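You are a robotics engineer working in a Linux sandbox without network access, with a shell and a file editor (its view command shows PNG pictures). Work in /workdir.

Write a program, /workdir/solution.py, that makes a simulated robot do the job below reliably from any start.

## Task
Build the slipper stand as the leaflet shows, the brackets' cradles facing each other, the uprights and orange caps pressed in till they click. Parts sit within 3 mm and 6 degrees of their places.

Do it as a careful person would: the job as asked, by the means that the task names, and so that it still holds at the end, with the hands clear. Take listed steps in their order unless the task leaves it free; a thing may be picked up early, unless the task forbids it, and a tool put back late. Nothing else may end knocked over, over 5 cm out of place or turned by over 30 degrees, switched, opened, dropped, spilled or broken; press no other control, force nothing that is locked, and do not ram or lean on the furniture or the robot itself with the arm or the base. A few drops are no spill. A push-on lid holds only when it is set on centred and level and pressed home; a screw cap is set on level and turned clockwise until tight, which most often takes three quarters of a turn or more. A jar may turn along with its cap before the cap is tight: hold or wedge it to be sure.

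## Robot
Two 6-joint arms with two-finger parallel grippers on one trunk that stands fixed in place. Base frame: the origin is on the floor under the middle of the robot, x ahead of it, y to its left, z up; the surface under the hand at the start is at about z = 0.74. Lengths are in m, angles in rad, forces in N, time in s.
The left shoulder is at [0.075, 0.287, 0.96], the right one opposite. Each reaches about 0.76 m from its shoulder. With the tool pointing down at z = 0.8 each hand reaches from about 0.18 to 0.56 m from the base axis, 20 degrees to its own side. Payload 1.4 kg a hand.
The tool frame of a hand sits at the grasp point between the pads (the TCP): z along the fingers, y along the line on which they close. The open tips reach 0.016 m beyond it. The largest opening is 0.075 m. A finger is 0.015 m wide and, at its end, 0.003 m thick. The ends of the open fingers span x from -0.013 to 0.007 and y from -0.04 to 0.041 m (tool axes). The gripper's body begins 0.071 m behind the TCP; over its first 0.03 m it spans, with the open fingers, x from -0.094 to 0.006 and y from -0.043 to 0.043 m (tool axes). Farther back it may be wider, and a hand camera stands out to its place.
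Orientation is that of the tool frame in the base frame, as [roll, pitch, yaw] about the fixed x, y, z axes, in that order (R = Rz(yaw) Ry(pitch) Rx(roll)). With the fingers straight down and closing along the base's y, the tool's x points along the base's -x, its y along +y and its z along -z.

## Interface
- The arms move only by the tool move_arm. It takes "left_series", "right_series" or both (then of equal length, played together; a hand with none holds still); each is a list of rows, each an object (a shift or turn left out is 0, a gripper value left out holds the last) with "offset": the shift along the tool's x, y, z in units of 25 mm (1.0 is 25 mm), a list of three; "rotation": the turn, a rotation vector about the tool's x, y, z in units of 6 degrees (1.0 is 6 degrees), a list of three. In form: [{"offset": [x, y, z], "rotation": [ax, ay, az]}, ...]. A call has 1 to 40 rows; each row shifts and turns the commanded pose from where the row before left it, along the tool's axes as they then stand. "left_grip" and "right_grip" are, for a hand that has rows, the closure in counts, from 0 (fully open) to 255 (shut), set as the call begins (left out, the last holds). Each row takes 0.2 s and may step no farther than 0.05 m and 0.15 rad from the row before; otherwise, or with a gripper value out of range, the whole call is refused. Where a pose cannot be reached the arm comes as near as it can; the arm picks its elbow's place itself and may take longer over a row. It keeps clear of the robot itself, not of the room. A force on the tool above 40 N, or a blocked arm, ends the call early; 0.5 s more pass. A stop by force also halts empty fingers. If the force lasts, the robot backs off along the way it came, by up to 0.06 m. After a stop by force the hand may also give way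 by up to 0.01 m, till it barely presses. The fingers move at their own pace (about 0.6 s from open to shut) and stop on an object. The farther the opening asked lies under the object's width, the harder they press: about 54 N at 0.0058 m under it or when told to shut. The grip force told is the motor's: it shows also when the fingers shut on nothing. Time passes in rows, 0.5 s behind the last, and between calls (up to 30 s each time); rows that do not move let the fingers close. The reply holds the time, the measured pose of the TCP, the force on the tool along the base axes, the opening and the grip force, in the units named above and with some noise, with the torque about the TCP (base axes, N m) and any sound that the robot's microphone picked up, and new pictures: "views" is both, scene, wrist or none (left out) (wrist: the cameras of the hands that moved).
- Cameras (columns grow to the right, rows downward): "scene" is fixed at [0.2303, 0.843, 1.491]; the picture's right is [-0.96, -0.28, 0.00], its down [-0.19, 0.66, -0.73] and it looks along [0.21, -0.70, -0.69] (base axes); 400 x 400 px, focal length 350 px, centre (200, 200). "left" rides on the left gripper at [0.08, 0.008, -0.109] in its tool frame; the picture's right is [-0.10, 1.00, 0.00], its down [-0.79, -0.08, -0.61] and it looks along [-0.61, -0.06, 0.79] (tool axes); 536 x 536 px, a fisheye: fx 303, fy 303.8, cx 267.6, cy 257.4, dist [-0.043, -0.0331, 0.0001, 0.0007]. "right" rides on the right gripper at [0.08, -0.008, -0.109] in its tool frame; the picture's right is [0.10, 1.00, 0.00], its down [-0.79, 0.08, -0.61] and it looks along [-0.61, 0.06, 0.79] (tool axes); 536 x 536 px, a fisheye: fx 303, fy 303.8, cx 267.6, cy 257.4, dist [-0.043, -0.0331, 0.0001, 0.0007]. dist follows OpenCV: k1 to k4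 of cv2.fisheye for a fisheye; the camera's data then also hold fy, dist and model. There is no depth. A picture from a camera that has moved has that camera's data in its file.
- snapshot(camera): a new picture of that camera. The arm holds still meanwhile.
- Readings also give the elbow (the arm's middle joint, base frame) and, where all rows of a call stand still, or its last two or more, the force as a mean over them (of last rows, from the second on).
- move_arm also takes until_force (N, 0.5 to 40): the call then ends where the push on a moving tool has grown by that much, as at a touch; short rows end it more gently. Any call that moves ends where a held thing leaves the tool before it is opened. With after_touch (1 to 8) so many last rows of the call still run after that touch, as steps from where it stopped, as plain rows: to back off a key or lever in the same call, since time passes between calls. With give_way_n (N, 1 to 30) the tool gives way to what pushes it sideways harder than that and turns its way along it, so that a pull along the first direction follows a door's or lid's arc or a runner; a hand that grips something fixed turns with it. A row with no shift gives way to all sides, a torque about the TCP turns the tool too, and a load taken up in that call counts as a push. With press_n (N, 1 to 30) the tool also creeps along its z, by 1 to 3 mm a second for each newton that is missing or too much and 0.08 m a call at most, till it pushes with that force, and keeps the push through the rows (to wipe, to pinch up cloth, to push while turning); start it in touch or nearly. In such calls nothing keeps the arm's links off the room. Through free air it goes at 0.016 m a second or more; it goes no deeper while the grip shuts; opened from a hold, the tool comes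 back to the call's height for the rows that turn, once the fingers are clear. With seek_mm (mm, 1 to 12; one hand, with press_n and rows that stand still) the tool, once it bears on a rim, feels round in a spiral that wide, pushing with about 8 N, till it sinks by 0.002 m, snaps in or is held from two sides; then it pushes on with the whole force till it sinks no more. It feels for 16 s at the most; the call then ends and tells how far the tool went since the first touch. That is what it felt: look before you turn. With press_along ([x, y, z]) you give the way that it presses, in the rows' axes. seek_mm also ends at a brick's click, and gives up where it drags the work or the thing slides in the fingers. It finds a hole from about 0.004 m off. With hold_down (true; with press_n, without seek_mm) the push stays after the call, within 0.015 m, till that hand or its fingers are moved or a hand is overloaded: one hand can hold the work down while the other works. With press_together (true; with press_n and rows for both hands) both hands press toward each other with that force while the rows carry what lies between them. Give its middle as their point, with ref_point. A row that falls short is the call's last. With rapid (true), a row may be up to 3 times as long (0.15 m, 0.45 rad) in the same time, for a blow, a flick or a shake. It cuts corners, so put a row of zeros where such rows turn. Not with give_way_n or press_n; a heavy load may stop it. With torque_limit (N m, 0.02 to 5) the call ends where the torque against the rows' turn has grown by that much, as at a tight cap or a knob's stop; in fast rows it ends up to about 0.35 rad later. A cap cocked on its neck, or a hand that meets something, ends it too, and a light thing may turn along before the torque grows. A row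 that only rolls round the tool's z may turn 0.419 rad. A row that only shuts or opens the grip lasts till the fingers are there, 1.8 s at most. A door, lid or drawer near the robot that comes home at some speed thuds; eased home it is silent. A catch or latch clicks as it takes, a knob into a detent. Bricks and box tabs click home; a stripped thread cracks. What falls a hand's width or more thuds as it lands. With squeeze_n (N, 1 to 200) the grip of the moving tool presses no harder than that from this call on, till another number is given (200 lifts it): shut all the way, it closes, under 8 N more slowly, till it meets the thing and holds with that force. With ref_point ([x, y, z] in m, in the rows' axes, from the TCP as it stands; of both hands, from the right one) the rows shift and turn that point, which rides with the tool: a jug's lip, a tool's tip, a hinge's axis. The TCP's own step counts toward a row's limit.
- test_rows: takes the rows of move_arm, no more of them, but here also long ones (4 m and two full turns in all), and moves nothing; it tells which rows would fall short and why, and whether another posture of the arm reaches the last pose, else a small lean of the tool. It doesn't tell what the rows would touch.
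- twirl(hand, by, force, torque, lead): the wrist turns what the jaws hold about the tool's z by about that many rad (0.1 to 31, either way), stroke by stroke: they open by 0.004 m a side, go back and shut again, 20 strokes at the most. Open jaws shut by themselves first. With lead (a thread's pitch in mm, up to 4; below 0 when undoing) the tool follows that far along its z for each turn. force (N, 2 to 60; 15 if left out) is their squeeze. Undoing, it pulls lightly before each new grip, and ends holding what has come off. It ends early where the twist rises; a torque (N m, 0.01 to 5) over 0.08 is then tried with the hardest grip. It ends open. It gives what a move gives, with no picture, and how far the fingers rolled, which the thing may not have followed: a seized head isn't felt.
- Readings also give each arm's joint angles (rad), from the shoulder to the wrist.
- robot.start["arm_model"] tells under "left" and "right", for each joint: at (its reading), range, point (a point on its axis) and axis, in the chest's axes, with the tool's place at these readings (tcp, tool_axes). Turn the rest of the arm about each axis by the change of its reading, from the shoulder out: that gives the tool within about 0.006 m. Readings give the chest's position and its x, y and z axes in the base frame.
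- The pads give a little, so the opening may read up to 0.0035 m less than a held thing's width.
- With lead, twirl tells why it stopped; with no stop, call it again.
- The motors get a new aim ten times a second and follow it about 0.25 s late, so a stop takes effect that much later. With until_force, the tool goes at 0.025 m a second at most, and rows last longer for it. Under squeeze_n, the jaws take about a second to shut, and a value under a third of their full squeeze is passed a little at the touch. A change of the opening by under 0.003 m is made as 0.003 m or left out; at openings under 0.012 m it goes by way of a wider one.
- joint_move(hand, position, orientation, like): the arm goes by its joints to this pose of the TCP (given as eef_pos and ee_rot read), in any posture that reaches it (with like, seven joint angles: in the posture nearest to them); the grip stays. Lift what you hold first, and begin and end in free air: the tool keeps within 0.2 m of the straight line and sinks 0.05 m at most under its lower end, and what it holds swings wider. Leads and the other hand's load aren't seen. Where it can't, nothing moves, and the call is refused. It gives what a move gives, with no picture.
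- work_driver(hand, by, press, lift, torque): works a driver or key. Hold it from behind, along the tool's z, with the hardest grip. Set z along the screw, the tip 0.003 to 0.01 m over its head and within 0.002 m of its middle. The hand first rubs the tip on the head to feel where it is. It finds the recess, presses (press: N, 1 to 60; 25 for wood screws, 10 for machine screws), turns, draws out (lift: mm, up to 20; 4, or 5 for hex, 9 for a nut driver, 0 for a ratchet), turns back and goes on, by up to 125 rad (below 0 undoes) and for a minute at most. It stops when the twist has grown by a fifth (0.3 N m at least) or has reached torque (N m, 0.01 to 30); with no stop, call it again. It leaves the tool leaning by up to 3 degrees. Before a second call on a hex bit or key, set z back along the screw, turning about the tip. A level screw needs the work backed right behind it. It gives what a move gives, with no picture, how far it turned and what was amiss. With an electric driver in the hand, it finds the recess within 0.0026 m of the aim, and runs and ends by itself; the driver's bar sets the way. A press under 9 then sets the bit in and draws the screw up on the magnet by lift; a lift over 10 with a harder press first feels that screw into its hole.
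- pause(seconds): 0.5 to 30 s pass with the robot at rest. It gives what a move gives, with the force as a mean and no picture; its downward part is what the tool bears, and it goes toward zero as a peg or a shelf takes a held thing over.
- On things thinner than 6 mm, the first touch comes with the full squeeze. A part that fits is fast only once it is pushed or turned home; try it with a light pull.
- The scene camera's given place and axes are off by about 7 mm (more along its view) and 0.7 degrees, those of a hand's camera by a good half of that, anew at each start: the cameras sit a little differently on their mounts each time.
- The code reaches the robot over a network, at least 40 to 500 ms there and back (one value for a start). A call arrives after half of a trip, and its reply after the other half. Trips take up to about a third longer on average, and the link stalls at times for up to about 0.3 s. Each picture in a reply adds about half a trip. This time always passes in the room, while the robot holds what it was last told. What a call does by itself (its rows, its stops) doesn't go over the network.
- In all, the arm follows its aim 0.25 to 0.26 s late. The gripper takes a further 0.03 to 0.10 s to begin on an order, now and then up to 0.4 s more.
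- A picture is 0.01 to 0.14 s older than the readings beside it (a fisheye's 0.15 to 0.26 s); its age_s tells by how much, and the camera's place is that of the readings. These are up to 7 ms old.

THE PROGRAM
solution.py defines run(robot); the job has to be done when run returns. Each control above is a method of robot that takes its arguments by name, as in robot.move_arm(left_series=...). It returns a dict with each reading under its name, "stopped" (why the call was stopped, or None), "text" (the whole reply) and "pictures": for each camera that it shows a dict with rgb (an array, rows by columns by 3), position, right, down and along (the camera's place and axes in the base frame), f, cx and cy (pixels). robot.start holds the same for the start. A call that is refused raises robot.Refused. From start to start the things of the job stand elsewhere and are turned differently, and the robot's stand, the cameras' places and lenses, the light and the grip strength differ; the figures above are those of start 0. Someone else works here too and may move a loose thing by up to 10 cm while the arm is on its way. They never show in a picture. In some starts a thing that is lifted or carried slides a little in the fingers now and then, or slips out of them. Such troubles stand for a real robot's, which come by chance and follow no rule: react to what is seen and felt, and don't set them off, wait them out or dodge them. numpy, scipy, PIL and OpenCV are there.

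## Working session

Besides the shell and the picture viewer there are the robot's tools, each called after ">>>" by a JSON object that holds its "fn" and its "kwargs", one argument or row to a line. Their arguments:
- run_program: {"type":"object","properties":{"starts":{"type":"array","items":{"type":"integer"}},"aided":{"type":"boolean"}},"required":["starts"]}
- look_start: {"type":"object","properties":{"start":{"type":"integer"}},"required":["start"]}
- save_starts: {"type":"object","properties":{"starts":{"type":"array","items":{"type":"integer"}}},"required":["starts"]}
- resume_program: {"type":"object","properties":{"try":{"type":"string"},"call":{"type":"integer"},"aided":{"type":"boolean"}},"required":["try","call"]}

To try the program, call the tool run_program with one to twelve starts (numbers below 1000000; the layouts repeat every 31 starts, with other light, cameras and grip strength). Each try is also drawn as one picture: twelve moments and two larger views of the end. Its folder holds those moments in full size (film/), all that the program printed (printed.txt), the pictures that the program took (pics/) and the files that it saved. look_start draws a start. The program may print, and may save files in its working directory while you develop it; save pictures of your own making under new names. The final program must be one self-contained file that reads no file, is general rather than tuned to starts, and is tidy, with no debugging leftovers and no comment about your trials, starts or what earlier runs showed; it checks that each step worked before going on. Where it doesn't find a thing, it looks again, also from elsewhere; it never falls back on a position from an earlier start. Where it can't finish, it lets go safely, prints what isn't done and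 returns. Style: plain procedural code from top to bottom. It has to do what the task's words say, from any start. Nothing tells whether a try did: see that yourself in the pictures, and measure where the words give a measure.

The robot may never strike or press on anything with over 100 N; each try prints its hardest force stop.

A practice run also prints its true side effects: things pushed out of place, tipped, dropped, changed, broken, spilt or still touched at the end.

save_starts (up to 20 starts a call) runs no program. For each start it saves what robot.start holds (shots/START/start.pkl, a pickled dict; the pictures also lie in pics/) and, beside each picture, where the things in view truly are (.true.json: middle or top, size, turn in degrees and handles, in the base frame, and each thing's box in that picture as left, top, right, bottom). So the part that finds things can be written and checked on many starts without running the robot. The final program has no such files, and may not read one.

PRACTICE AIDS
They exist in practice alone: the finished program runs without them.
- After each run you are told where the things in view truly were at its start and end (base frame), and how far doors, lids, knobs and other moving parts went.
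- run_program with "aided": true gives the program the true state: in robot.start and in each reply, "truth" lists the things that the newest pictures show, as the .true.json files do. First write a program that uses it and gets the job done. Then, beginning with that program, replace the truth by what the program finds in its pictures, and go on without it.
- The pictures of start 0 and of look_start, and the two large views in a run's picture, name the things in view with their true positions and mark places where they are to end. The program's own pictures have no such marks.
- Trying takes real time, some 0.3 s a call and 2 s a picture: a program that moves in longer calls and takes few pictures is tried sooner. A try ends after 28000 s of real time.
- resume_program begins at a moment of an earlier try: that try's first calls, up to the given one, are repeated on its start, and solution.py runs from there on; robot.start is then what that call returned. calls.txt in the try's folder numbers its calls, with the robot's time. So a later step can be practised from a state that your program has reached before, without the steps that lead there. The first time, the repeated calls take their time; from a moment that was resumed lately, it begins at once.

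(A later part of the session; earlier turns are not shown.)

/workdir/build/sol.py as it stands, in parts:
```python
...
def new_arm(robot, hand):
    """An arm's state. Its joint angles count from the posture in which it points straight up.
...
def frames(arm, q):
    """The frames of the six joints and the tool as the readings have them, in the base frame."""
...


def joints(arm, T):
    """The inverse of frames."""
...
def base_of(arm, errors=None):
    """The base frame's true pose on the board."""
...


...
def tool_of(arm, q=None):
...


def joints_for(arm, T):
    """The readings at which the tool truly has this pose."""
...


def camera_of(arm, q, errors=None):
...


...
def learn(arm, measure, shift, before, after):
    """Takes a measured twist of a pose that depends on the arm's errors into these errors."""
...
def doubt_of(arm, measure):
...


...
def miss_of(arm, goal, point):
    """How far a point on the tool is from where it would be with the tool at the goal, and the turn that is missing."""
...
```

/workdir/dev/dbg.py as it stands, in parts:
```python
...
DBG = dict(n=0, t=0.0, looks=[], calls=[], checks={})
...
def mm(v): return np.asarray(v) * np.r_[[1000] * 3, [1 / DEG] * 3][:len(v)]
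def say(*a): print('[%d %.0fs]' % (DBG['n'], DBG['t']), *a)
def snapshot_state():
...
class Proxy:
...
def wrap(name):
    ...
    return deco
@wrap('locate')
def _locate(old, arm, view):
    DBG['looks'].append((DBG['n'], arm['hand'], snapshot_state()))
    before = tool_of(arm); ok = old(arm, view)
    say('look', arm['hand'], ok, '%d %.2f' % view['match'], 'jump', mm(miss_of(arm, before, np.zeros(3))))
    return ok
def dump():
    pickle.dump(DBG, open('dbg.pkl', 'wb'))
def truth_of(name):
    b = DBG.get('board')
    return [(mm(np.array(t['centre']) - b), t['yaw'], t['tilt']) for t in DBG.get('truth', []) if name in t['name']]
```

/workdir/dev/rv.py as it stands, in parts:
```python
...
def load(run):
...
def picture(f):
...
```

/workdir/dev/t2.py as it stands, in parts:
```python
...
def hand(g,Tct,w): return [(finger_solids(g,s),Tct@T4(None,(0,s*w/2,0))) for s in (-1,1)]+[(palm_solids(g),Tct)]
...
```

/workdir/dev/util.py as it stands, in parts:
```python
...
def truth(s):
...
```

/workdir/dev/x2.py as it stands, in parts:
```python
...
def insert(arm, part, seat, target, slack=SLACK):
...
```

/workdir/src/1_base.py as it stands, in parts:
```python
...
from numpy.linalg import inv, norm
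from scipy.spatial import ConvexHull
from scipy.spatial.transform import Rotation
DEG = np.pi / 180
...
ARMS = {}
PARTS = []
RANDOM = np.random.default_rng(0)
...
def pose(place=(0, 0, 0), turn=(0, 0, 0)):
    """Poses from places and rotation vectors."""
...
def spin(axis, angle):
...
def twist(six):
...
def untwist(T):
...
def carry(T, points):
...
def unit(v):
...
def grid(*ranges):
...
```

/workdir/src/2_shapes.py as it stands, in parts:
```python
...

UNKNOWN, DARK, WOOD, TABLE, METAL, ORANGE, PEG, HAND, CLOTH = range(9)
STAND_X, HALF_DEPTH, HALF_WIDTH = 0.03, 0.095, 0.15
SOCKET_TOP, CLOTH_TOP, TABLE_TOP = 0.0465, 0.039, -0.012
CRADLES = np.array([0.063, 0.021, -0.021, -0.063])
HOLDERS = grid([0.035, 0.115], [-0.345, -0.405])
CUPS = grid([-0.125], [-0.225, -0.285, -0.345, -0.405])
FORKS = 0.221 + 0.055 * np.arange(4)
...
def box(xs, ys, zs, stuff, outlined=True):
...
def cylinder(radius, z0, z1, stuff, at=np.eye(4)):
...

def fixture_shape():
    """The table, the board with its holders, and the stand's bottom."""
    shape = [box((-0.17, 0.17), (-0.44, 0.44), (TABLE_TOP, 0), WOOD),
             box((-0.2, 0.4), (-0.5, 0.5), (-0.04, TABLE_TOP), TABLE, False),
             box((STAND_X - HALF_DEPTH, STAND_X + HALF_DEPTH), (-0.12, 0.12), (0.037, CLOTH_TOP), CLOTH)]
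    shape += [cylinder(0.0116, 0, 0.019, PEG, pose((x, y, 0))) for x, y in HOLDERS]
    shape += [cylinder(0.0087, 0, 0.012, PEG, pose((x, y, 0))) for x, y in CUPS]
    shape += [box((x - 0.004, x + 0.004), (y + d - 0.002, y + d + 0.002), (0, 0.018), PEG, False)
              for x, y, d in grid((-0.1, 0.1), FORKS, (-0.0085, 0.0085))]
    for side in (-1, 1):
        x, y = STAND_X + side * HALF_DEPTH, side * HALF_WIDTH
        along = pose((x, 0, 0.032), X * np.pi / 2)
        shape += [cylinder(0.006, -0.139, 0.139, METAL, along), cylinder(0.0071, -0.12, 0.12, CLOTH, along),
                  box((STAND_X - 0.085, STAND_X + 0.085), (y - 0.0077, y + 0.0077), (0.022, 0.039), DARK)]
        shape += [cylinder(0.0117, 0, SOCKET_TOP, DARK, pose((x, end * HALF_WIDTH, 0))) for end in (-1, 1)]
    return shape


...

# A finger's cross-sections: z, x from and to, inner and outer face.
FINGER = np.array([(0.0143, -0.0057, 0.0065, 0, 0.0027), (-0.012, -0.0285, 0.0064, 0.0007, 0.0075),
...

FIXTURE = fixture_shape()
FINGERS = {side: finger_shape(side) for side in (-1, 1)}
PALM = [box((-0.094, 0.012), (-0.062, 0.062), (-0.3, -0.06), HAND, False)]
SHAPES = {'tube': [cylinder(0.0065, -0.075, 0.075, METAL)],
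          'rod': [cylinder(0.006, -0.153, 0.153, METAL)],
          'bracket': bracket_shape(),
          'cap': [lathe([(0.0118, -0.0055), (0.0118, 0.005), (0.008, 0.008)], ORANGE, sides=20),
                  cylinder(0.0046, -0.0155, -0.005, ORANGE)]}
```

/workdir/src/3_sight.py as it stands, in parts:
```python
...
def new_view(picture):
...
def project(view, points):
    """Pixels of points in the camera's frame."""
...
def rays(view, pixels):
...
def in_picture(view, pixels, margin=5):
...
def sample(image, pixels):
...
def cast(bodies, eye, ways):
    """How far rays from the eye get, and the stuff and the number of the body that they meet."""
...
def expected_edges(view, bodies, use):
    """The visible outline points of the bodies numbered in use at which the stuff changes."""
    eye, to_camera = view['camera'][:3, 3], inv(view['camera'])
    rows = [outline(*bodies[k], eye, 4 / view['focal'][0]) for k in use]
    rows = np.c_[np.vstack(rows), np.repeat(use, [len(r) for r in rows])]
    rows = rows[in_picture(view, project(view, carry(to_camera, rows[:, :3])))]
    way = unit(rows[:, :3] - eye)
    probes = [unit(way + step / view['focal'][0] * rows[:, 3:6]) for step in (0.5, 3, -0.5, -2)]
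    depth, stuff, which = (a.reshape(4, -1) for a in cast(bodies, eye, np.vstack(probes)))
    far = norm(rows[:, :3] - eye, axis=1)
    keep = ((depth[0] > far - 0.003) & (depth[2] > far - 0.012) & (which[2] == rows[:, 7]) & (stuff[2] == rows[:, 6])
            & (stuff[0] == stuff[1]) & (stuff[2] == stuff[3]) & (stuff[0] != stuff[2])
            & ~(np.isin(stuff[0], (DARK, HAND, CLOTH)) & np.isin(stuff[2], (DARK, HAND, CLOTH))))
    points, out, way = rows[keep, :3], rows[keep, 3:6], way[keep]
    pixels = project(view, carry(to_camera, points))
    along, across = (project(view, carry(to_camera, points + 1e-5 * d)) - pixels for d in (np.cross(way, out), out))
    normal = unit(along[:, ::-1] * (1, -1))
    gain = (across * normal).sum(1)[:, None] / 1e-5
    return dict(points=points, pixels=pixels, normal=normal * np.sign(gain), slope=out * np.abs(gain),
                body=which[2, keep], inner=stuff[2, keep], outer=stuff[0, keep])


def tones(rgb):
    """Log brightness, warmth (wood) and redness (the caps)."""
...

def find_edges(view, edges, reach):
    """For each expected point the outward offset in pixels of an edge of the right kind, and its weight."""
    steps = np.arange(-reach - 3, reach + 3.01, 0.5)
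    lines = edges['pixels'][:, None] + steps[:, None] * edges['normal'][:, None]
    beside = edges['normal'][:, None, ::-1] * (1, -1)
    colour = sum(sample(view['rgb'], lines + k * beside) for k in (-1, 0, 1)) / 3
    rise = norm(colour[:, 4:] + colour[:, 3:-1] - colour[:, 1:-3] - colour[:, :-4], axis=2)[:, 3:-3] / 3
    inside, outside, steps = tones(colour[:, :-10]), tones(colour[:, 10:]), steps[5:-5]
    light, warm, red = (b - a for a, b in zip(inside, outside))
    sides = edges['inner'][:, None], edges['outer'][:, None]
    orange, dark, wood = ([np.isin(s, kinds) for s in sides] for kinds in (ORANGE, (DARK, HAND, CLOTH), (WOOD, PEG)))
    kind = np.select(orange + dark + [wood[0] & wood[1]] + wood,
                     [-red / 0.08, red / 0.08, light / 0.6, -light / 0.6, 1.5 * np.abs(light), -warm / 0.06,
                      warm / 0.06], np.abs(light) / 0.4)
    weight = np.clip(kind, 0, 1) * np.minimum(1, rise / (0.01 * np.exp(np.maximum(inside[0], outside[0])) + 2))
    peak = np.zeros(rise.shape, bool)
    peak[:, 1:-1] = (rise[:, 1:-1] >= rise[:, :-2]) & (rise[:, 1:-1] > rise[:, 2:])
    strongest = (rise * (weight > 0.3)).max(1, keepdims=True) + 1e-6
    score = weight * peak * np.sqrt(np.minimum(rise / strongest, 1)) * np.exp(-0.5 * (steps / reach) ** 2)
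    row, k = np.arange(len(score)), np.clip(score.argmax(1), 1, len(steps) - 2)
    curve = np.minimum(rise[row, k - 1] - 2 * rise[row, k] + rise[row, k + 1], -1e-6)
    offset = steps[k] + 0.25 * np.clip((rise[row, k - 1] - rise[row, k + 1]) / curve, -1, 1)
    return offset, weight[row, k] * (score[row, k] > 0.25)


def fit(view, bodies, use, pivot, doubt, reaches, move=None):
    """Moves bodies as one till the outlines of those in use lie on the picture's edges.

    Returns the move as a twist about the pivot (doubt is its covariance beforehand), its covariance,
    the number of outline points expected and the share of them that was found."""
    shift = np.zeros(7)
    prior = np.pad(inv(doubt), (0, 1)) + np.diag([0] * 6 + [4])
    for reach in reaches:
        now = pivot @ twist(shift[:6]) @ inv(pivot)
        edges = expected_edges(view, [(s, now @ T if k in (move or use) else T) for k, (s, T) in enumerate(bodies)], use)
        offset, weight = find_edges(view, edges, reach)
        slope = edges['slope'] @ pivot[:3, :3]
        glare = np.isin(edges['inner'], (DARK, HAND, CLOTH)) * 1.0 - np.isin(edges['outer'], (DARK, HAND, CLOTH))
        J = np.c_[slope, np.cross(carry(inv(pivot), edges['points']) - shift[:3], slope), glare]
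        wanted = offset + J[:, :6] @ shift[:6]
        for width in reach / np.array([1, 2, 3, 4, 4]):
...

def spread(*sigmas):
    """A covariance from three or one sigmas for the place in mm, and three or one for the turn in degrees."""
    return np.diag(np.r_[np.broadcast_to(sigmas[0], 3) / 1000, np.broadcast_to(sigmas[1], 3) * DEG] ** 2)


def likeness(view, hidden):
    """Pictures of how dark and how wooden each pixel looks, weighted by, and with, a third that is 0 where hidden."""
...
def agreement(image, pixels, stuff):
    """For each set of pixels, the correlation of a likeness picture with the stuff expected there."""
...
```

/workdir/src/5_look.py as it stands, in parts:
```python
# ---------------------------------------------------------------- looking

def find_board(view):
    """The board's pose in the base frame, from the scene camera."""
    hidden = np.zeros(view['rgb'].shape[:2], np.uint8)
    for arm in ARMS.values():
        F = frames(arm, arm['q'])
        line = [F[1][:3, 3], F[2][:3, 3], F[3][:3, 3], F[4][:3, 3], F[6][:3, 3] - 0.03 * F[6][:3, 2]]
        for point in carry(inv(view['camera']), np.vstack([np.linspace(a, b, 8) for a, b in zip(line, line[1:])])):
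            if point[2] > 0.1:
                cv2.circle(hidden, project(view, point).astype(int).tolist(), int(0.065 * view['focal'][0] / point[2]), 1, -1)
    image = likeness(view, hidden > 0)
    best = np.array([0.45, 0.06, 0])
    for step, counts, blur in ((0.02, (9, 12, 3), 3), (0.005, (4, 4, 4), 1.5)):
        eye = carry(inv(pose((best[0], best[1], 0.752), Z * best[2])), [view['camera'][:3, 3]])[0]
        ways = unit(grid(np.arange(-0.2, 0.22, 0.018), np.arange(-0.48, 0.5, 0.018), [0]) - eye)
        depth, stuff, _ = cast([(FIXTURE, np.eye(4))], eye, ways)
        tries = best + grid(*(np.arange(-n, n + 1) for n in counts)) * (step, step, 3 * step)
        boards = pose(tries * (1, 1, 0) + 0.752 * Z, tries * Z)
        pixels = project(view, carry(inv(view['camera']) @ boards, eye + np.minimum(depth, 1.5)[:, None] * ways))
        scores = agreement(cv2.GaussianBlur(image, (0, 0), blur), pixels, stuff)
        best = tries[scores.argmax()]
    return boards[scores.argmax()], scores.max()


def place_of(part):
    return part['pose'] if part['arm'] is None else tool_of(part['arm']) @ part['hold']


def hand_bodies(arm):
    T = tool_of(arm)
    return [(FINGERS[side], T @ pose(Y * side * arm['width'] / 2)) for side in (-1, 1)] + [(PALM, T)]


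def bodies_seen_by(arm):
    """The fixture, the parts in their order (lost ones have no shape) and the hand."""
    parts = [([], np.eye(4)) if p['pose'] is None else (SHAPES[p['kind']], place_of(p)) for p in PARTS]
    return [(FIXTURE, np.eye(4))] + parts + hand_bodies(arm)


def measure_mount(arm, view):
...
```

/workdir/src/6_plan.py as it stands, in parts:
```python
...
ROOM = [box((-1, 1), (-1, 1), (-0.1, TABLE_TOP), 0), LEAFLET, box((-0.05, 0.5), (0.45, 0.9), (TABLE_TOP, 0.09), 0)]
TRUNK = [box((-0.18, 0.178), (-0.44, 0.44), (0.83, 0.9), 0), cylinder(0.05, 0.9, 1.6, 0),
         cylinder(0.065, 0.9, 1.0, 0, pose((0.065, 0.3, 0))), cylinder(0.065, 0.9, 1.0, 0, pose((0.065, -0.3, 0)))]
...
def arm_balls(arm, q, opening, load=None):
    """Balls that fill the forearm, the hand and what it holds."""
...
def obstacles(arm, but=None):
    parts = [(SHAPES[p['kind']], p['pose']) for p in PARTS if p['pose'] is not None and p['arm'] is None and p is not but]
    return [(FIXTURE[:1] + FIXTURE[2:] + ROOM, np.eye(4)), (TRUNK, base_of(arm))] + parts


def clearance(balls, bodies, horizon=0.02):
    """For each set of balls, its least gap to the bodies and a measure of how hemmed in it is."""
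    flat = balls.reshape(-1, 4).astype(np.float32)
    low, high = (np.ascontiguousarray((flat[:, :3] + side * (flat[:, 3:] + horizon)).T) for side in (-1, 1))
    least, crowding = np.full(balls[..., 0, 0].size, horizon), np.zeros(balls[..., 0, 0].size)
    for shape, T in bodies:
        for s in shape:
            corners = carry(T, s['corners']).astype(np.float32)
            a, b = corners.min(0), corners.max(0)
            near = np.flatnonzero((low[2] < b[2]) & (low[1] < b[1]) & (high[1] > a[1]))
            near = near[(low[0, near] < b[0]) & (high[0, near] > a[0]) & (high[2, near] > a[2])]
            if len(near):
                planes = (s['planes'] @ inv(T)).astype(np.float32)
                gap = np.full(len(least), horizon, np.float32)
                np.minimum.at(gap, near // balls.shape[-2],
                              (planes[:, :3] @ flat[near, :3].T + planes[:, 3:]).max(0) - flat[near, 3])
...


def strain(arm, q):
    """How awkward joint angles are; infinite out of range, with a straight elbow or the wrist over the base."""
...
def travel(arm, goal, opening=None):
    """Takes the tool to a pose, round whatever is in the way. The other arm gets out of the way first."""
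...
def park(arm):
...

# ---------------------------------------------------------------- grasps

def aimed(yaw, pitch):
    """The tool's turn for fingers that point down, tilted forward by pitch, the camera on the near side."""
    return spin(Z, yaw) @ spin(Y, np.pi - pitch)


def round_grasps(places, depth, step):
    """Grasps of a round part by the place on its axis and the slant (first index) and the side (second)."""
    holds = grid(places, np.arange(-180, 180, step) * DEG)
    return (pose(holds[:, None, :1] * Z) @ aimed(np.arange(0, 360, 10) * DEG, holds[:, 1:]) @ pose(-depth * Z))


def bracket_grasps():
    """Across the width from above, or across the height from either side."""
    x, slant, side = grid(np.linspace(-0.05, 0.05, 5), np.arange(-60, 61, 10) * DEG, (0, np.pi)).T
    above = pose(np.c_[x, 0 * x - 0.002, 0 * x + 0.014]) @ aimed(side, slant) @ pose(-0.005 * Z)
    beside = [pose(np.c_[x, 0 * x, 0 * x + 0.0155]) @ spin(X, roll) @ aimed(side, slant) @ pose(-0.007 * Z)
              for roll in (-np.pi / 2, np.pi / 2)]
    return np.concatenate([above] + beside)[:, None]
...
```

View /workdir/v/a.png

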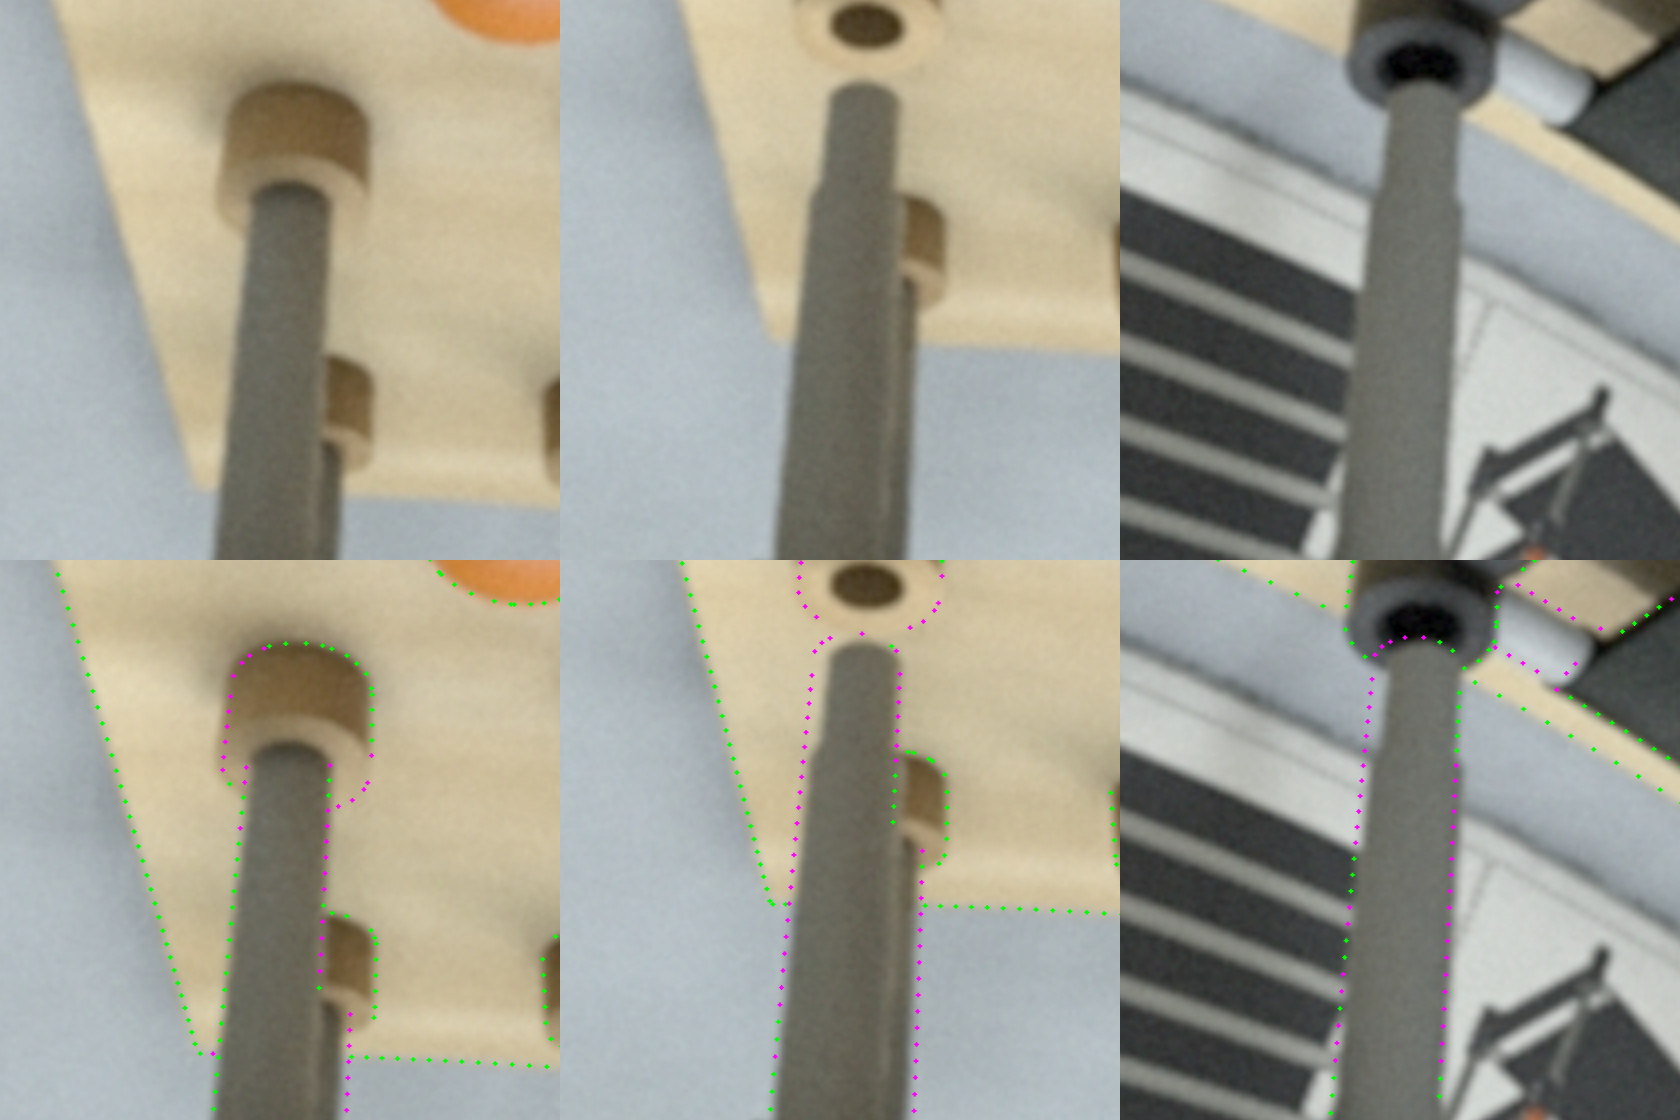

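```bash
cd /workdir && cp -r src /tmp/src_old && python - <<'EOF'
import re
p='src/2_shapes.py'; s=open(p).read()
s=s.replace("UNKNOWN, DARK, WOOD, TABLE, METAL, ORANGE, PEG, HAND, CLOTH = range(9)","UNKNOWN, DARK, WOOD, TABLE, METAL, ORANGE, PEG, HAND, CLOTH, HOLE = range(10)\nBLACK = (DARK, HAND, CLOTH)")
a=s.index('def fixture_shape'); b=s.index("# A finger's")
s=s[:a]+'''def hollow(radius, bore, z0, z1, stuff, x, y):
    """An upright sleeve with the mouth of its bore on top."""
    at = pose((x, y, 0))
    return [cylinder(radius, z0, z1, stuff, at), cylinder(bore, z1 - 0.002, z1 + 0.00002, HOLE, at)]


def board_shape():
    """The table, and the board with the parts' holders."""
    shape = [box((-0.17, 0.17), (-0.44, 0.44), (TABLE_TOP, 0), WOOD),
             box((-0.2, 0.4), (-0.5, 0.5), (-0.04, TABLE_TOP), TABLE, False)]
    for x, y in HOLDERS:
        shape += hollow(0.0116, 0.006, 0, 0.019, PEG, x, y)
    for x, y in CUPS:
        shape += hollow(0.0087, 0.005, 0, 0.012, PEG, x, y)
    return shape + [box((x - 0.004, x + 0.004), (y + d - 0.002, y + d + 0.002), (0, 0.018), PEG, False)
                    for x, y, d in grid((-0.1, 0.1), FORKS, (-0.0085, 0.0085))]


def bottom_shape():
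    """The origin lies in the middle, on the board."""
    shape = [box((-HALF_DEPTH, HALF_DEPTH), (-0.12, 0.12), (0.037, CLOTH_TOP), CLOTH)]
    for side in (-1, 1):
        along, y = pose((side * HALF_DEPTH, 0, 0.032), X * np.pi / 2), side * HALF_WIDTH
        shape += [cylinder(0.006, -0.139, 0.139, METAL, along), cylinder(0.0071, -0.12, 0.12, CLOTH, along),
                  box((-0.085, 0.085), (y - 0.0077, y + 0.0077), (0.022, 0.039), DARK)]
        for end in (-1, 1):
            shape += hollow(0.0117, 0.0063, 0, SOCKET_TOP, DARK, end * HALF_DEPTH, y)
    return shape


def bracket_shape():
    """Long along x, the cradles open toward -y, the origin in the middle of the underside."""
    shape = [box((-0.086, 0.086), (0.0042, 0.0088), (0.003, 0.031), DARK),
             box((-0.084, 0.084), (-0.0122, 0.0088), (0.003, 0.0157), DARK)]
    shape += [box((x + side * 0.0067, x + side * 0.0102), (-0.013, 0.0088), (0.0157, 0.031), DARK)
              for x, side in grid(CRADLES, (-1, 1))]
    return shape + [cylinder(0.0118, 0, 0.04, DARK, pose(X * end * HALF_DEPTH)) for end in (-1, 1)]


'''+s[b:]
s=s.replace("FIXTURE = fixture_shape()","BOARD = board_shape()")
s=s.replace("SHAPES = {'tube': [cylinder(0.0065, -0.075, 0.075, METAL)],","SHAPES = {'bottom': bottom_shape(),\n          'tube': [cylinder(0.0065, -0.052, 0.075, METAL), cylinder(0.0056, -0.075, -0.051, METAL)],")
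open(p,'w').write(s)

p='src/3_sight.py'; s=open(p).read()
s=s.replace("& ~(np.isin(stuff[0], (DARK, HAND, CLOTH)) & np.isin(stuff[2], (DARK, HAND, CLOTH))))","& ~(np.isin(stuff[0], BLACK + (HOLE,)) & np.isin(stuff[2], BLACK)))")
a=s.index('def find_edges'); b=s.index('def spread')
s=s[:a]+'''def find_edges(view, edges, reach):
    """For each expected point the outward offset in pixels of an edge of the right kind, its weight, and
    how much brighter its outside is."""
    steps = np.arange(-reach - 3, reach + 3.01, 0.5)
    lines = edges['pixels'][:, None] + steps[:, None] * edges['normal'][:, None]
    beside = edges['normal'][:, None, ::-1] * (1, -1)
    colour = sum(sample(view['rgb'], lines + k * beside) for k in (-1, 0, 1)) / 3
    rise = norm(colour[:, 4:] + colour[:, 3:-1] - colour[:, 1:-3] - colour[:, :-4], axis=2)[:, 3:-3] / 3
    inside, outside, steps = tones(colour[:, :-10]), tones(colour[:, 10:]), steps[5:-5]
    light, warm, red = (b - a for a, b in zip(inside, outside))
    sides = edges['inner'][:, None], edges['outer'][:, None]
    orange, hole, dark, wood = ([np.isin(s, kinds) for s in sides] for kinds in (ORANGE, HOLE, BLACK, (WOOD, PEG)))
    kind = np.select(orange + hole + dark + [wood[0] & wood[1]] + wood,
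                     [-red / 0.08, red / 0.08, light / 0.4, -light / 0.4, light / 0.6, -light / 0.6,
                      1.5 * np.abs(light), -warm / 0.06, warm / 0.06], np.abs(light) / 0.4)
    weight = np.clip(kind, 0, 1) * np.minimum(1, rise / (0.01 * np.exp(np.maximum(inside[0], outside[0])) + 2))
    peak = np.zeros(rise.shape, bool)
    peak[:, 1:-1] = (rise[:, 1:-1] >= rise[:, :-2]) & (rise[:, 1:-1] > rise[:, 2:])
    strongest = (rise * (weight > 0.3)).max(1, keepdims=True) + 1e-6
    score = weight * peak * np.sqrt(np.minimum(rise / strongest, 1)) * np.exp(-0.5 * (steps / reach) ** 2)
    row, k = np.arange(len(score)), np.clip(score.argmax(1), 1, len(steps) - 2)
    curve = np.minimum(rise[row, k - 1] - 2 * rise[row, k] + rise[row, k + 1], -1e-6)
    offset = steps[k] + 0.25 * np.clip((rise[row, k - 1] - rise[row, k + 1]) / curve, -1, 1)
    return offset, weight[row, k] * (score[row, k] > 0.25), np.tanh(light[row, k])


def shifted(pivot, six):
    return pivot @ twist(six) @ inv(pivot)


def fit(view, bodies, use, groups, reaches):
    """Moves groups of bodies till the outlines of the bodies in use lie on the picture's edges.

    A group is its members' numbers, a pivot and the covariance of a twist about that; later groups ride on
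    earlier ones. Returns the twists, the first one's new covariance, and for each body how many outline
    points were expected and how many were found."""
    shift = np.zeros(6 * len(groups) + 1)
    prior = block_diag(*[inv(doubt) for _, _, doubt in groups], 4)
    for reach in reaches:
        moved, twists = list(bodies), shift[:-1].reshape(-1, 6)
        for (members, pivot, _), six in list(zip(groups, twists))[::-1]:
            moved = [(s, shifted(pivot, six) @ T if k in members else T) for k, (s, T) in enumerate(moved)]
        edges = expected_edges(view, moved, use)
        offset, weight, glare = find_edges(view, edges, reach)
        columns = []
        for (members, pivot, _), six in zip(groups, twists):
            slope = edges['slope'] @ pivot[:3, :3] * np.isin(edges['body'], members)[:, None]
            columns += [slope, np.cross(carry(inv(pivot), edges['points']) - six[:3], slope)]
        J = np.column_stack(columns + [glare])
        wanted = offset + J[:, :-1] @ shift[:-1]
        for width in reach / np.array([1, 2, 3, 4, 4]):
            w = 0.25 * weight / (1 + ((wanted - J @ shift) / max(width, 0.7)) ** 2) ** 2
            information = J.T @ (w[:, None] * J) + prior
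            shift = np.linalg.solve(information, J.T @ (w * wanted))
    found = (np.abs(wanted - J @ shift) < 1) & (weight > 0)
    return (shift[:-1].reshape(-1, 6), inv(information)[:6, :6],
            np.bincount(edges['body'], minlength=len(bodies)), np.bincount(edges['body'], found, len(bodies)))


'''+s[b:]
open(p,'w').write(s)

p='src/1_base.py'; s=open(p).read()
s=s.replace("from scipy.spatial import ConvexHull","from scipy.linalg import block_diag\nfrom scipy.spatial import ConvexHull")
open(p,'w').write(s)

open('src/5_look.py','w').write('''# ---------------------------------------------------------------- looking

def scene_picture(reply):
    """The scene camera's view, and its likeness picture without the arms."""
    view = new_view(reply['pictures']['scene'])
    hidden = np.zeros(view['rgb'].shape[:2], np.uint8)
    for arm in ARMS.values():
        F = frames(arm, arm['q'])
        line = [F[1][:3, 3], F[2][:3, 3], F[3][:3, 3], F[4][:3, 3], F[6][:3, 3] - 0.03 * F[6][:3, 2]]
        for point in carry(inv(view['camera']), np.vstack([np.linspace(a, b, 8) for a, b in zip(line, line[1:])])):
            if point[2] > 0.1:
                radius = int(0.065 * view['focal'][0] / point[2])
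                cv2.circle(hidden, project(view, point).astype(int).tolist(), radius, 1, -1)
    return view, likeness(view, hidden > 0)


def find_board(view, image):
    """The board's pose in the base frame, from the scene camera, and how well it agrees with the picture."""
    best = np.array([0.45, 0.06, 0])
    for step, counts, blur in ((0.02, (9, 12, 3), 3), (0.005, (4, 4, 4), 1.5)):
        eye = carry(inv(pose((best[0], best[1], 0.752), Z * best[2])), [view['camera'][:3, 3]])[0]
        ways = unit(grid(np.arange(-0.2, 0.22, 0.018), np.arange(-0.48, 0.5, 0.018), [0]) - eye)
        depth, stuff, _ = cast([(BOARD, np.eye(4)), (SHAPES['bottom'], pose(STAND_X * X))], eye, ways)
        tries = best + grid(*(np.arange(-n, n + 1) for n in counts)) * (step, step, 3 * step)
        boards = pose(tries * (1, 1, 0) + 0.752 * Z, tries * Z)
        pixels = project(view, carry(inv(view['camera']) @ boards, eye + np.minimum(depth, 1.5)[:, None] * ways))
        scores = agreement(cv2.GaussianBlur(image, (0, 0), blur), pixels, stuff)
        best = tries[scores.argmax()]
    return boards[scores.argmax()], scores.max()


def new_part(kind, T=None):
    """A part has a pose (None while it is lost) or an arm that holds it. What stands on the bottom rides with it."""
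    PARTS.append(dict(kind=kind, number=len(PARTS) + 1, pose=T, arm=None, hold=None, rides=kind == 'bottom',
                      done=kind == 'bottom', seen=(0, 0)))
    return PARTS[-1]


def place_of(part):
    return part['pose'] if part['arm'] is None else tool_of(part['arm']) @ part['hold']


def hand_bodies(arm):
    T = tool_of(arm)
    return [(FINGERS[side], T @ pose(Y * side * arm['width'] / 2)) for side in (-1, 1)] + [(PALM, T)]


def bodies_seen_by(arm):
    """The board, the parts by their numbers (lost ones have no shape) and the hand."""
    parts = [([], np.eye(4)) if p['pose'] is None else (SHAPES[p['kind']], place_of(p)) for p in PARTS]
    return [(BOARD, np.eye(4))] + parts + hand_bodies(arm)


def measure_mount(arm, view):
    """Learns from the outlines of the fingers how the camera sits on the hand."""
    def mount(errors):
        return twist(errors[..., 12:18])

    view['camera'], doubt = camera_of(arm, arm['q']), doubt_of(arm, mount)
    reaches = (20, 14, 10, 6, 4, 3) if doubt[2, 2] > 0.002 ** 2 else (6, 4, 3)
    twists, after, _, found = fit(view, hand_bodies(arm), [0, 1], [([0, 1, 2], view['camera'], doubt)], reaches)
    if found.sum() > 60:
        learn(arm, mount, untwist(inv(twist(twists[0]))), doubt, after)


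def turn_to_match(view, bodies, own, span):
    """The turn of the camera, up to span, with which the picture agrees best with the bodies."""
    pixels = grid(np.arange(4, 536, 7.), np.arange(4, 536, 7.))
    ways, camera = rays(view, pixels), view['camera']
    hidden = (cast(own, camera[:3, 3], ways @ camera[:3, :3].T)[1] > 0) | ~in_picture(view, pixels)
    hidden = cv2.dilate(hidden.reshape(76, 76).T.astype(np.uint8), np.ones((3, 3), np.uint8))
    image = likeness(view, cv2.resize(hidden, view['rgb'].shape[1::-1], interpolation=cv2.INTER_NEAREST) > 0)
    stuff = cast(bodies, camera[:3, 3], ways @ camera[:3, :3].T)[1]
    ways, stuff = (a[(stuff != UNKNOWN) & in_picture(view, pixels)] for a in (ways, stuff))
    best = np.zeros(3)
    for step, count, blur in ((2 * DEG, int(span / DEG / 2) + 1, 4), (0.7 * DEG, 2, 2)):
        tries = best + step * grid(*[np.arange(-count, count + 1)] * 3)
        scores = agreement(cv2.GaussianBlur(image, (0, 0), blur), project(view, carry(pose(turn=tries), ways)), stuff)
        best = tries[scores.argmax()]
    return -best


def leeway(part):
    """The pivot and the covariance of the small moves that a part may have made."""
    if part['arm'] is not None:
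        return tool_of(part['arm']), spread((1.5, 1, 1.5), (0.7, 2, 0.7))
    T = part['pose']
    if part['kind'] == 'bottom':
        return T, spread((1.5, 1.5, 0.01), (0.003, 0.003, 0.5))
    if part['kind'] == 'tube' and T[2, 2] > 0.9:
        return pose(T[:3, 3] - 0.065 * T[:3, 2]), spread((1, 1, 0.5), (1.5, 1.5, 0.01))
    return pose(T[:3, 3]), spread((3, 3, 0.5), (0.5, 0.5, 2))


def locate(arm, view, watched=()):
    """Finds where the camera truly is, and with it the stand, the watched parts and what the hand holds."""
    def camera(errors):
        return camera_of(arm, arm['q'], errors)

    view['camera'], doubt, bodies = camera(arm['errors']), doubt_of(arm, camera), bodies_seen_by(arm)
    world = [0] + [p['number'] for p in PARTS if p['arm'] is None]
    stand = [p['number'] for p in PARTS if p['rides']]
    known = [0] + [p['number'] for p in PARTS if p['done'] and p['kind'] in ('bottom', 'tube', 'bracket')]
    watched = [p for p in PARTS if p['arm'] is arm or any(p is w for w in watched) and p['pose'] is not None]
    groups = [(stand, *leeway(PARTS[0]))] + [([p['number']], *leeway(p)) for p in watched]
    use = sorted(set(known + [p['number'] for p in watched]))
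    blur = np.sqrt(np.trace(doubt[3:, 3:]) + np.trace(doubt[:3, :3]) / 0.2 ** 2)
    for search in ((True,) if blur > 2 * DEG else (False, True)):
        first = np.zeros(6)
        if search:
            own = [b for k, b in enumerate(bodies) if k not in world]
            first[3:] = -turn_to_match(view, [bodies[k] for k in world], own, min(2 * blur + 2 * DEG, 9 * DEG))
        turn = shifted(view['camera'], first)
        moved = [(s, turn @ T if k in world else T) for k, (s, T) in enumerate(bodies)]
        pivots = [(members, turn @ pivot if members[0] in world else pivot, c) for members, pivot, c in groups]
        twists, after, count, found = fit(view, moved, use, [(world, view['camera'], doubt)] + pivots,
                                          (14, 10, 7, 4, 2.5, 2.5) if search else (7, 4, 2.5, 2.5))
        view['match'] = count[known].sum(), found[known].sum()
        if found[known].sum() > max(40, 0.45 * count[known].sum()):
            break
    else:
        return False
    for (members, pivot, _), six in list(zip(groups, twists[1:]))[::-1]:
        for part in (PARTS[k - 1] for k in members):
            part['seen'] = count[part['number']], found[part['number']]
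            if found[members].sum() > 0.4 * count[members].sum() and part['arm'] is None:
                part['pose'] = shifted(pivot, six) @ part['pose']
            elif found[members].sum() > 0.4 * count[members].sum():
                part['hold'] = twist(six) @ part['hold']
    learn(arm, camera, untwist(inv(twist(twists[0]) @ twist(first))), doubt, after)
    view['camera'] = camera(arm['errors'])
    return True


def look(arm, *watched):
    view = new_view(arm['robot'].snapshot(camera=arm['hand'])['pictures'][arm['hand']])
    arm['q'] = joints(arm, view['camera'] @ inv(arm['mount']))
    view['sure'] = locate(arm, view, watched)
    return view


''')
p='src/6_plan.py'; s=open(p).read()
s=s.replace("""    return [(FIXTURE[:1] + FIXTURE[2:] + ROOM, np.eye(4)), (TRUNK, base_of(arm))] + parts""","""    return [(BOARD[:1] + BOARD[2:] + ROOM, np.eye(4)), (TRUNK, base_of(arm))] + parts""")
s=s.replace("""        for s in shape:
            corners = carry(T, s['corners']).astype(np.float32)""","""        for s in (s for s in shape if s['stuff'] != HOLE):
            corners = carry(T, s['corners']).astype(np.float32)""")
s=s.replace('''# ---------------------------------------------------------------- grasps

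def aimed(yaw, pitch):
    """The tool's turn for fingers that point down, tilted forward by pitch, the camera on the near side."""
    return spin(Z, yaw) @ spin(Y, np.pi - pitch)

''','''def aimed(yaw, pitch):
    """The tool's turn for fingers that point down, tilted forward by pitch, the camera on the near side."""
    return spin(Z, yaw) @ spin(Y, np.pi - pitch)


def viewpoint(arm, point, distance, variety=0):
    """The cost and pose of the tool with which its camera best sees a point; variety is a random share of the cost."""
    turns = aimed(*(grid(np.arange(-120, 121, 10), np.arange(-20, 61, 10)) * DEG).T)
    tools = pose(point) @ turns @ pose(-arm['mount'][:3, 3] - distance * unit(Z - 0.25 * X))
    q = joints_for(arm, tools)
    cost = strain(arm, q) + 6 * (1 + (tools @ arm['mount'])[:, 2, :3] @ unit((0.4, 0, 1) * np.sign((-1, 1, 1)) @ inv(arm['mount'][:3, :3]).T)) + variety * RANDOM.random(len(q))
    cost[clearance(arm_balls(arm, q, arm['width'], arm['held']), obstacles(arm), 0.03)[0] < 0.02] = np.inf
    return cost.min(), tools[cost.argmin()]


# ---------------------------------------------------------------- grasps
''')
s=s.replace("6 * (1 + (tools @ arm['mount'])[:, 2, :3] @ unit((0.4, 0, 1) * np.sign((-1, 1, 1)) @ inv(arm['mount'][:3, :3]).T))","6 * (1 + tools[:, 2, :3] @ sight)")
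s=s.replace("""    turns = aimed(*(grid(np.arange(-120, 121, 10), np.arange(-20, 61, 10)) * DEG).T)
    tools = pose(point) @ turns @ pose(-arm['mount'][:3, 3] - distance * unit(Z - 0.25 * X))""","""    turns, sight = aimed(*(grid(np.arange(-120, 121, 10), np.arange(-30, 61, 10)) * DEG).T), unit(Z - 0.25 * X)
    tools = pose(point) @ turns @ pose(-arm['mount'][:3, 3] - distance * sight)""")
open(p,'w').write(s.rstrip()+'\n\n\n')

p='dev/dbg.py'; s=open(p).read()
a=s.index("@wrap('locate')"); b=s.index('def dump')
s=s[:a]+'''@wrap('locate')
def _locate(old, arm, view, watched=()):
    DBG['looks'].append((DBG['n'], arm['hand'], snapshot_state(), [p['number'] for p in watched]))
    ps = [PARTS[0]] + [p for p in PARTS[1:] if p['pose'] is not None and (p['arm'] is arm or any(p is w for w in watched))]
    was = [(p['pose'] if p['arm'] is None else p['hold']).copy() for p in ps]
    before = tool_of(arm); ok = old(arm, view, watched)
    def diff(a, b): return mm(np.r_[b[:3, 3] - a[:3, 3], untwist(b @ inv(a))[3:]])
    say('look', arm['hand'], ok, '%d/%d' % view['match'][::-1], 'jump', -mm(miss_of(arm, before, np.zeros(3)))[:3], 'stand', diff(was[0], ps[0]['pose'])[[0, 1, 5]],
        *['| %s%d %d/%d %s' % (p['kind'], p['number'], p['seen'][1], p['seen'][0], diff(w, p['pose'] if p['arm'] is None else p['hold'])) for p, w in zip(ps[1:], was[1:])])
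    return ok
'''+s[b:]
open(p,'w').write(s)
EOF
cat > dev/x3.py <<'EOF'
def run(robot):
    robot = Proxy(robot)
    try:
        for h in ('left', 'right'): ARMS[h] = new_arm(robot, h)
        new_part('bottom', pose(STAND_X * X))
        for x, y in HOLDERS: new_part('tube', pose((x, y, 0.075)))
        for y in FORKS: new_part('rod', pose((0, y, 0.016), Y * np.pi / 2))
        board, score = find_board(*scene_picture(robot.start)); say('board', six(board), score)
        for arm in ARMS.values(): arm['board'] = board
        for arm in ARMS.values(): park(arm); say('parked', arm['parked'])
        board2, score2 = find_board(*scene_picture(robot.snapshot(camera='scene'))); say('board', six(board2), score2)
        for arm in ARMS.values(): arm['board'] = board2
        L, R = ARMS['left'], ARMS['right']
        for arm, point, dist, op in ((L, (0, 0.2, 0), 0.33, 0.075), (L, (0, 0.33, 0), 0.25, 0.03), (L, (-0.065, 0.15, 0.046), 0.16, 0.03), (L, (0.125, 0.15, 0.046), 0.17, 0.03),
                                     (R, (0, -0.18, 0), 0.33, 0.075), (R, (-0.08, -0.36, 0), 0.3, 0.03), (R, (0.1, -0.33, 0), 0.3, 0.075), (R, (-0.065, -0.18, 0.04), 0.17, 0.03), (R, (0.1, -0.2, 0.04), 0.17, 0.03)):
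            c, T = viewpoint(arm, np.array(point), dist)
            if not np.isfinite(c): say('no viewpoint', point); continue
            say('travel', '%.1f' % c, travel(arm, T, op), mm(miss_of(arm, T, np.zeros(3))))
            v = look(arm); measure_mount(arm, v); say('mount', arm['errors'][12:18] * 1000)
        for arm in ARMS.values(): say('errors', arm['errors'] * 1000, 'lag', arm['lag'].ravel() * 1000)
    except Exception: traceback.print_exc(); print(traceback.format_exc())
    dump()
EOF
dev/mk.sh dev/dbg.py dev/x3.py
cat > /tmp/a.py <<'EOF'
import sys; sys.path.insert(0,'/workdir/dev')
from util import *
for s in (0,4,10):
    st=pickle.load(open(f'/workdir/shots/{s}/start.pkl','rb')); robot=types.SimpleNamespace(start=st)
    ARMS.clear(); PARTS.clear()
    for h in ('left','right'): ARMS[h]=new_arm(robot,h)
    new_part('bottom', pose(STAND_X * X))
    for x, y in HOLDERS: new_part('tube', pose((x, y, 0.075)))
    board,sc=find_board(*scene_picture(st)); print(six(board),sc,truth(s)[0])
    for h,arm in ARMS.items():
        arm['board']=board; v=new_view(st['pictures'][h]); t=time.time(); measure_mount(arm,v); print(locate(arm,v),v['match'],time.time()-t, six(PARTS[0]['pose']))
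    for p,d in (((0,-0.18,0),0.33),((-0.08,-0.36,0),0.3),((0.1,-0.33,0),0.3),((-0.065,-0.18,0.04),0.17),((0.1,-0.2,0.04),0.17)):
        t=time.time(); c,T=viewpoint(arm,np.array(p),d); print('%.1f'%c,T[:3,3]*1000,T[:3,2]*100,joints_for(arm,T),time.time()-t)
EOF
python /tmp/a.py
```

```text
1002 solution.py
[425.  155.  752.    0.    0.   -0.9] 0.83646536 [0.4 0.2 0.8]
True (np.int64(512), np.float64(444.0)) 0.7678103446960449 [28.   0.1 -0.  -0.  -0.  -0. ]
True (np.int64(372), np.float64(212.0)) 0.7409584522247314 [28.   0.1 -0.  -0.  -0.  -0. ]
0.6 [ -32.1 -197.4  207.3] [ 13.3  11.2 -98.5] [ 0.7  0.6  1.2  1.2 -0.   0. ] 0.004714488983154297
0.2 [ -87.3 -320.6  177.1] [ -0.  -17.4 -98.5] [ 0.7  0.3  1.7  1.2  0.1 -0.9] 0.004427194595336914
0.6 [  58.9 -273.4  167.6] [ 17.1 -29.6 -94. ] [ 0.6  0.8  1.1  1.3  0.3 -1.4] 0.004486083984375
0.2 [ -95.6 -141.6   87.5] [  8.7 -15.  -98.5] [ 1.   0.8  1.3  1.1  0.1 -1. ] 0.004462718963623047
1.1 [ 109.4 -182.6  105.4] [ 26.2  22.  -94. ] [ 0.5  1.   0.8  0.9 -0.1 -0.1] 0.0045011043548583984
[505.  -45.  752.    0.    0.    0.9] 0.8330655 [ 0.5 -0.   0.8]
True (np.int64(212), np.float64(164.0)) 0.5274770259857178 [29.5 -0.3 -0.   0.   0.   0.1]
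True (np.int64(246), np.float64(180.0)) 0.38178229331970215 [30.1 -0.4  0.  -0.   0.   0.2]
0.8 [ -16.8 -250.8  197.5] [ 11.7  32.1 -94. ] [-0.2  0.6  1.3  1.2 -0.3  1.8] 0.004400491714477539
0.5 [ -88.4 -290.9  167.7] [ -0.  -34.2 -94. ] [ 0.2  0.5  1.6  1.2  0.4 -1.4] 0.004090547561645508
1.2 [  44.6 -331.3  172.9] [ 33.7   5.9 -94. ] [-0.1  0.9  0.8  1.2 -0.1 -0.3] 0.004240512847900391
0.3 [ -73.4 -131.9   87.5] [ -0.  -17.4 -98.5] [ 0.5  0.8  1.4  1.1  0.2 -1.1] 0.004193782806396484
1.7 [ 104.8 -190.6  107.3] [ 49.2   8.7 -86.6] [ 0.2  1.   0.9  0.7 -0.  -0. ] 0.004648685455322266
[420.  110.  752.    0.    0.   -0.9] 0.6719067 [0.4 0.2 0.8]
True (np.int64(325), np.float64(245.0)) 0.622370719909668 [29.1 -0.4  0.  -0.  -0.   0.1]
False (np.int64(254), np.float64(89.0)) 0.4097275733947754 [29.1 -0.4  0.  -0.  -0.   0.1]
0.6 [  19.3 -249.9  197.1] [ -5.9  33.7 -94. ] [ 0.2  0.5  1.4  1.2 -0.3  1.6] 0.004305124282836914
0.3 [ -73.6 -351.9  180.8] [   0.    0. -100.] [0.2 0.2 1.7 1.2 0.  0. ] 0.004205465316772461
0.6 [  59.5 -273.6  167.3] [ 17.1 -29.6 -94. ] [ 0.5  0.7  1.3  1.2  0.3 -1.5] 0.004337787628173828
0.2 [ -80.1 -133.8   87.1] [  3.  -17.1 -98.5] [ 0.9  0.8  1.3  1.1  0.1 -0.8] 0.004326581954956055
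0.6 [  70.  -161.7   87.1] [  8.7 -15.  -98.5] [ 0.7  1.1  0.8  1.3  0.2 -1.4] 0.004442453384399414
```

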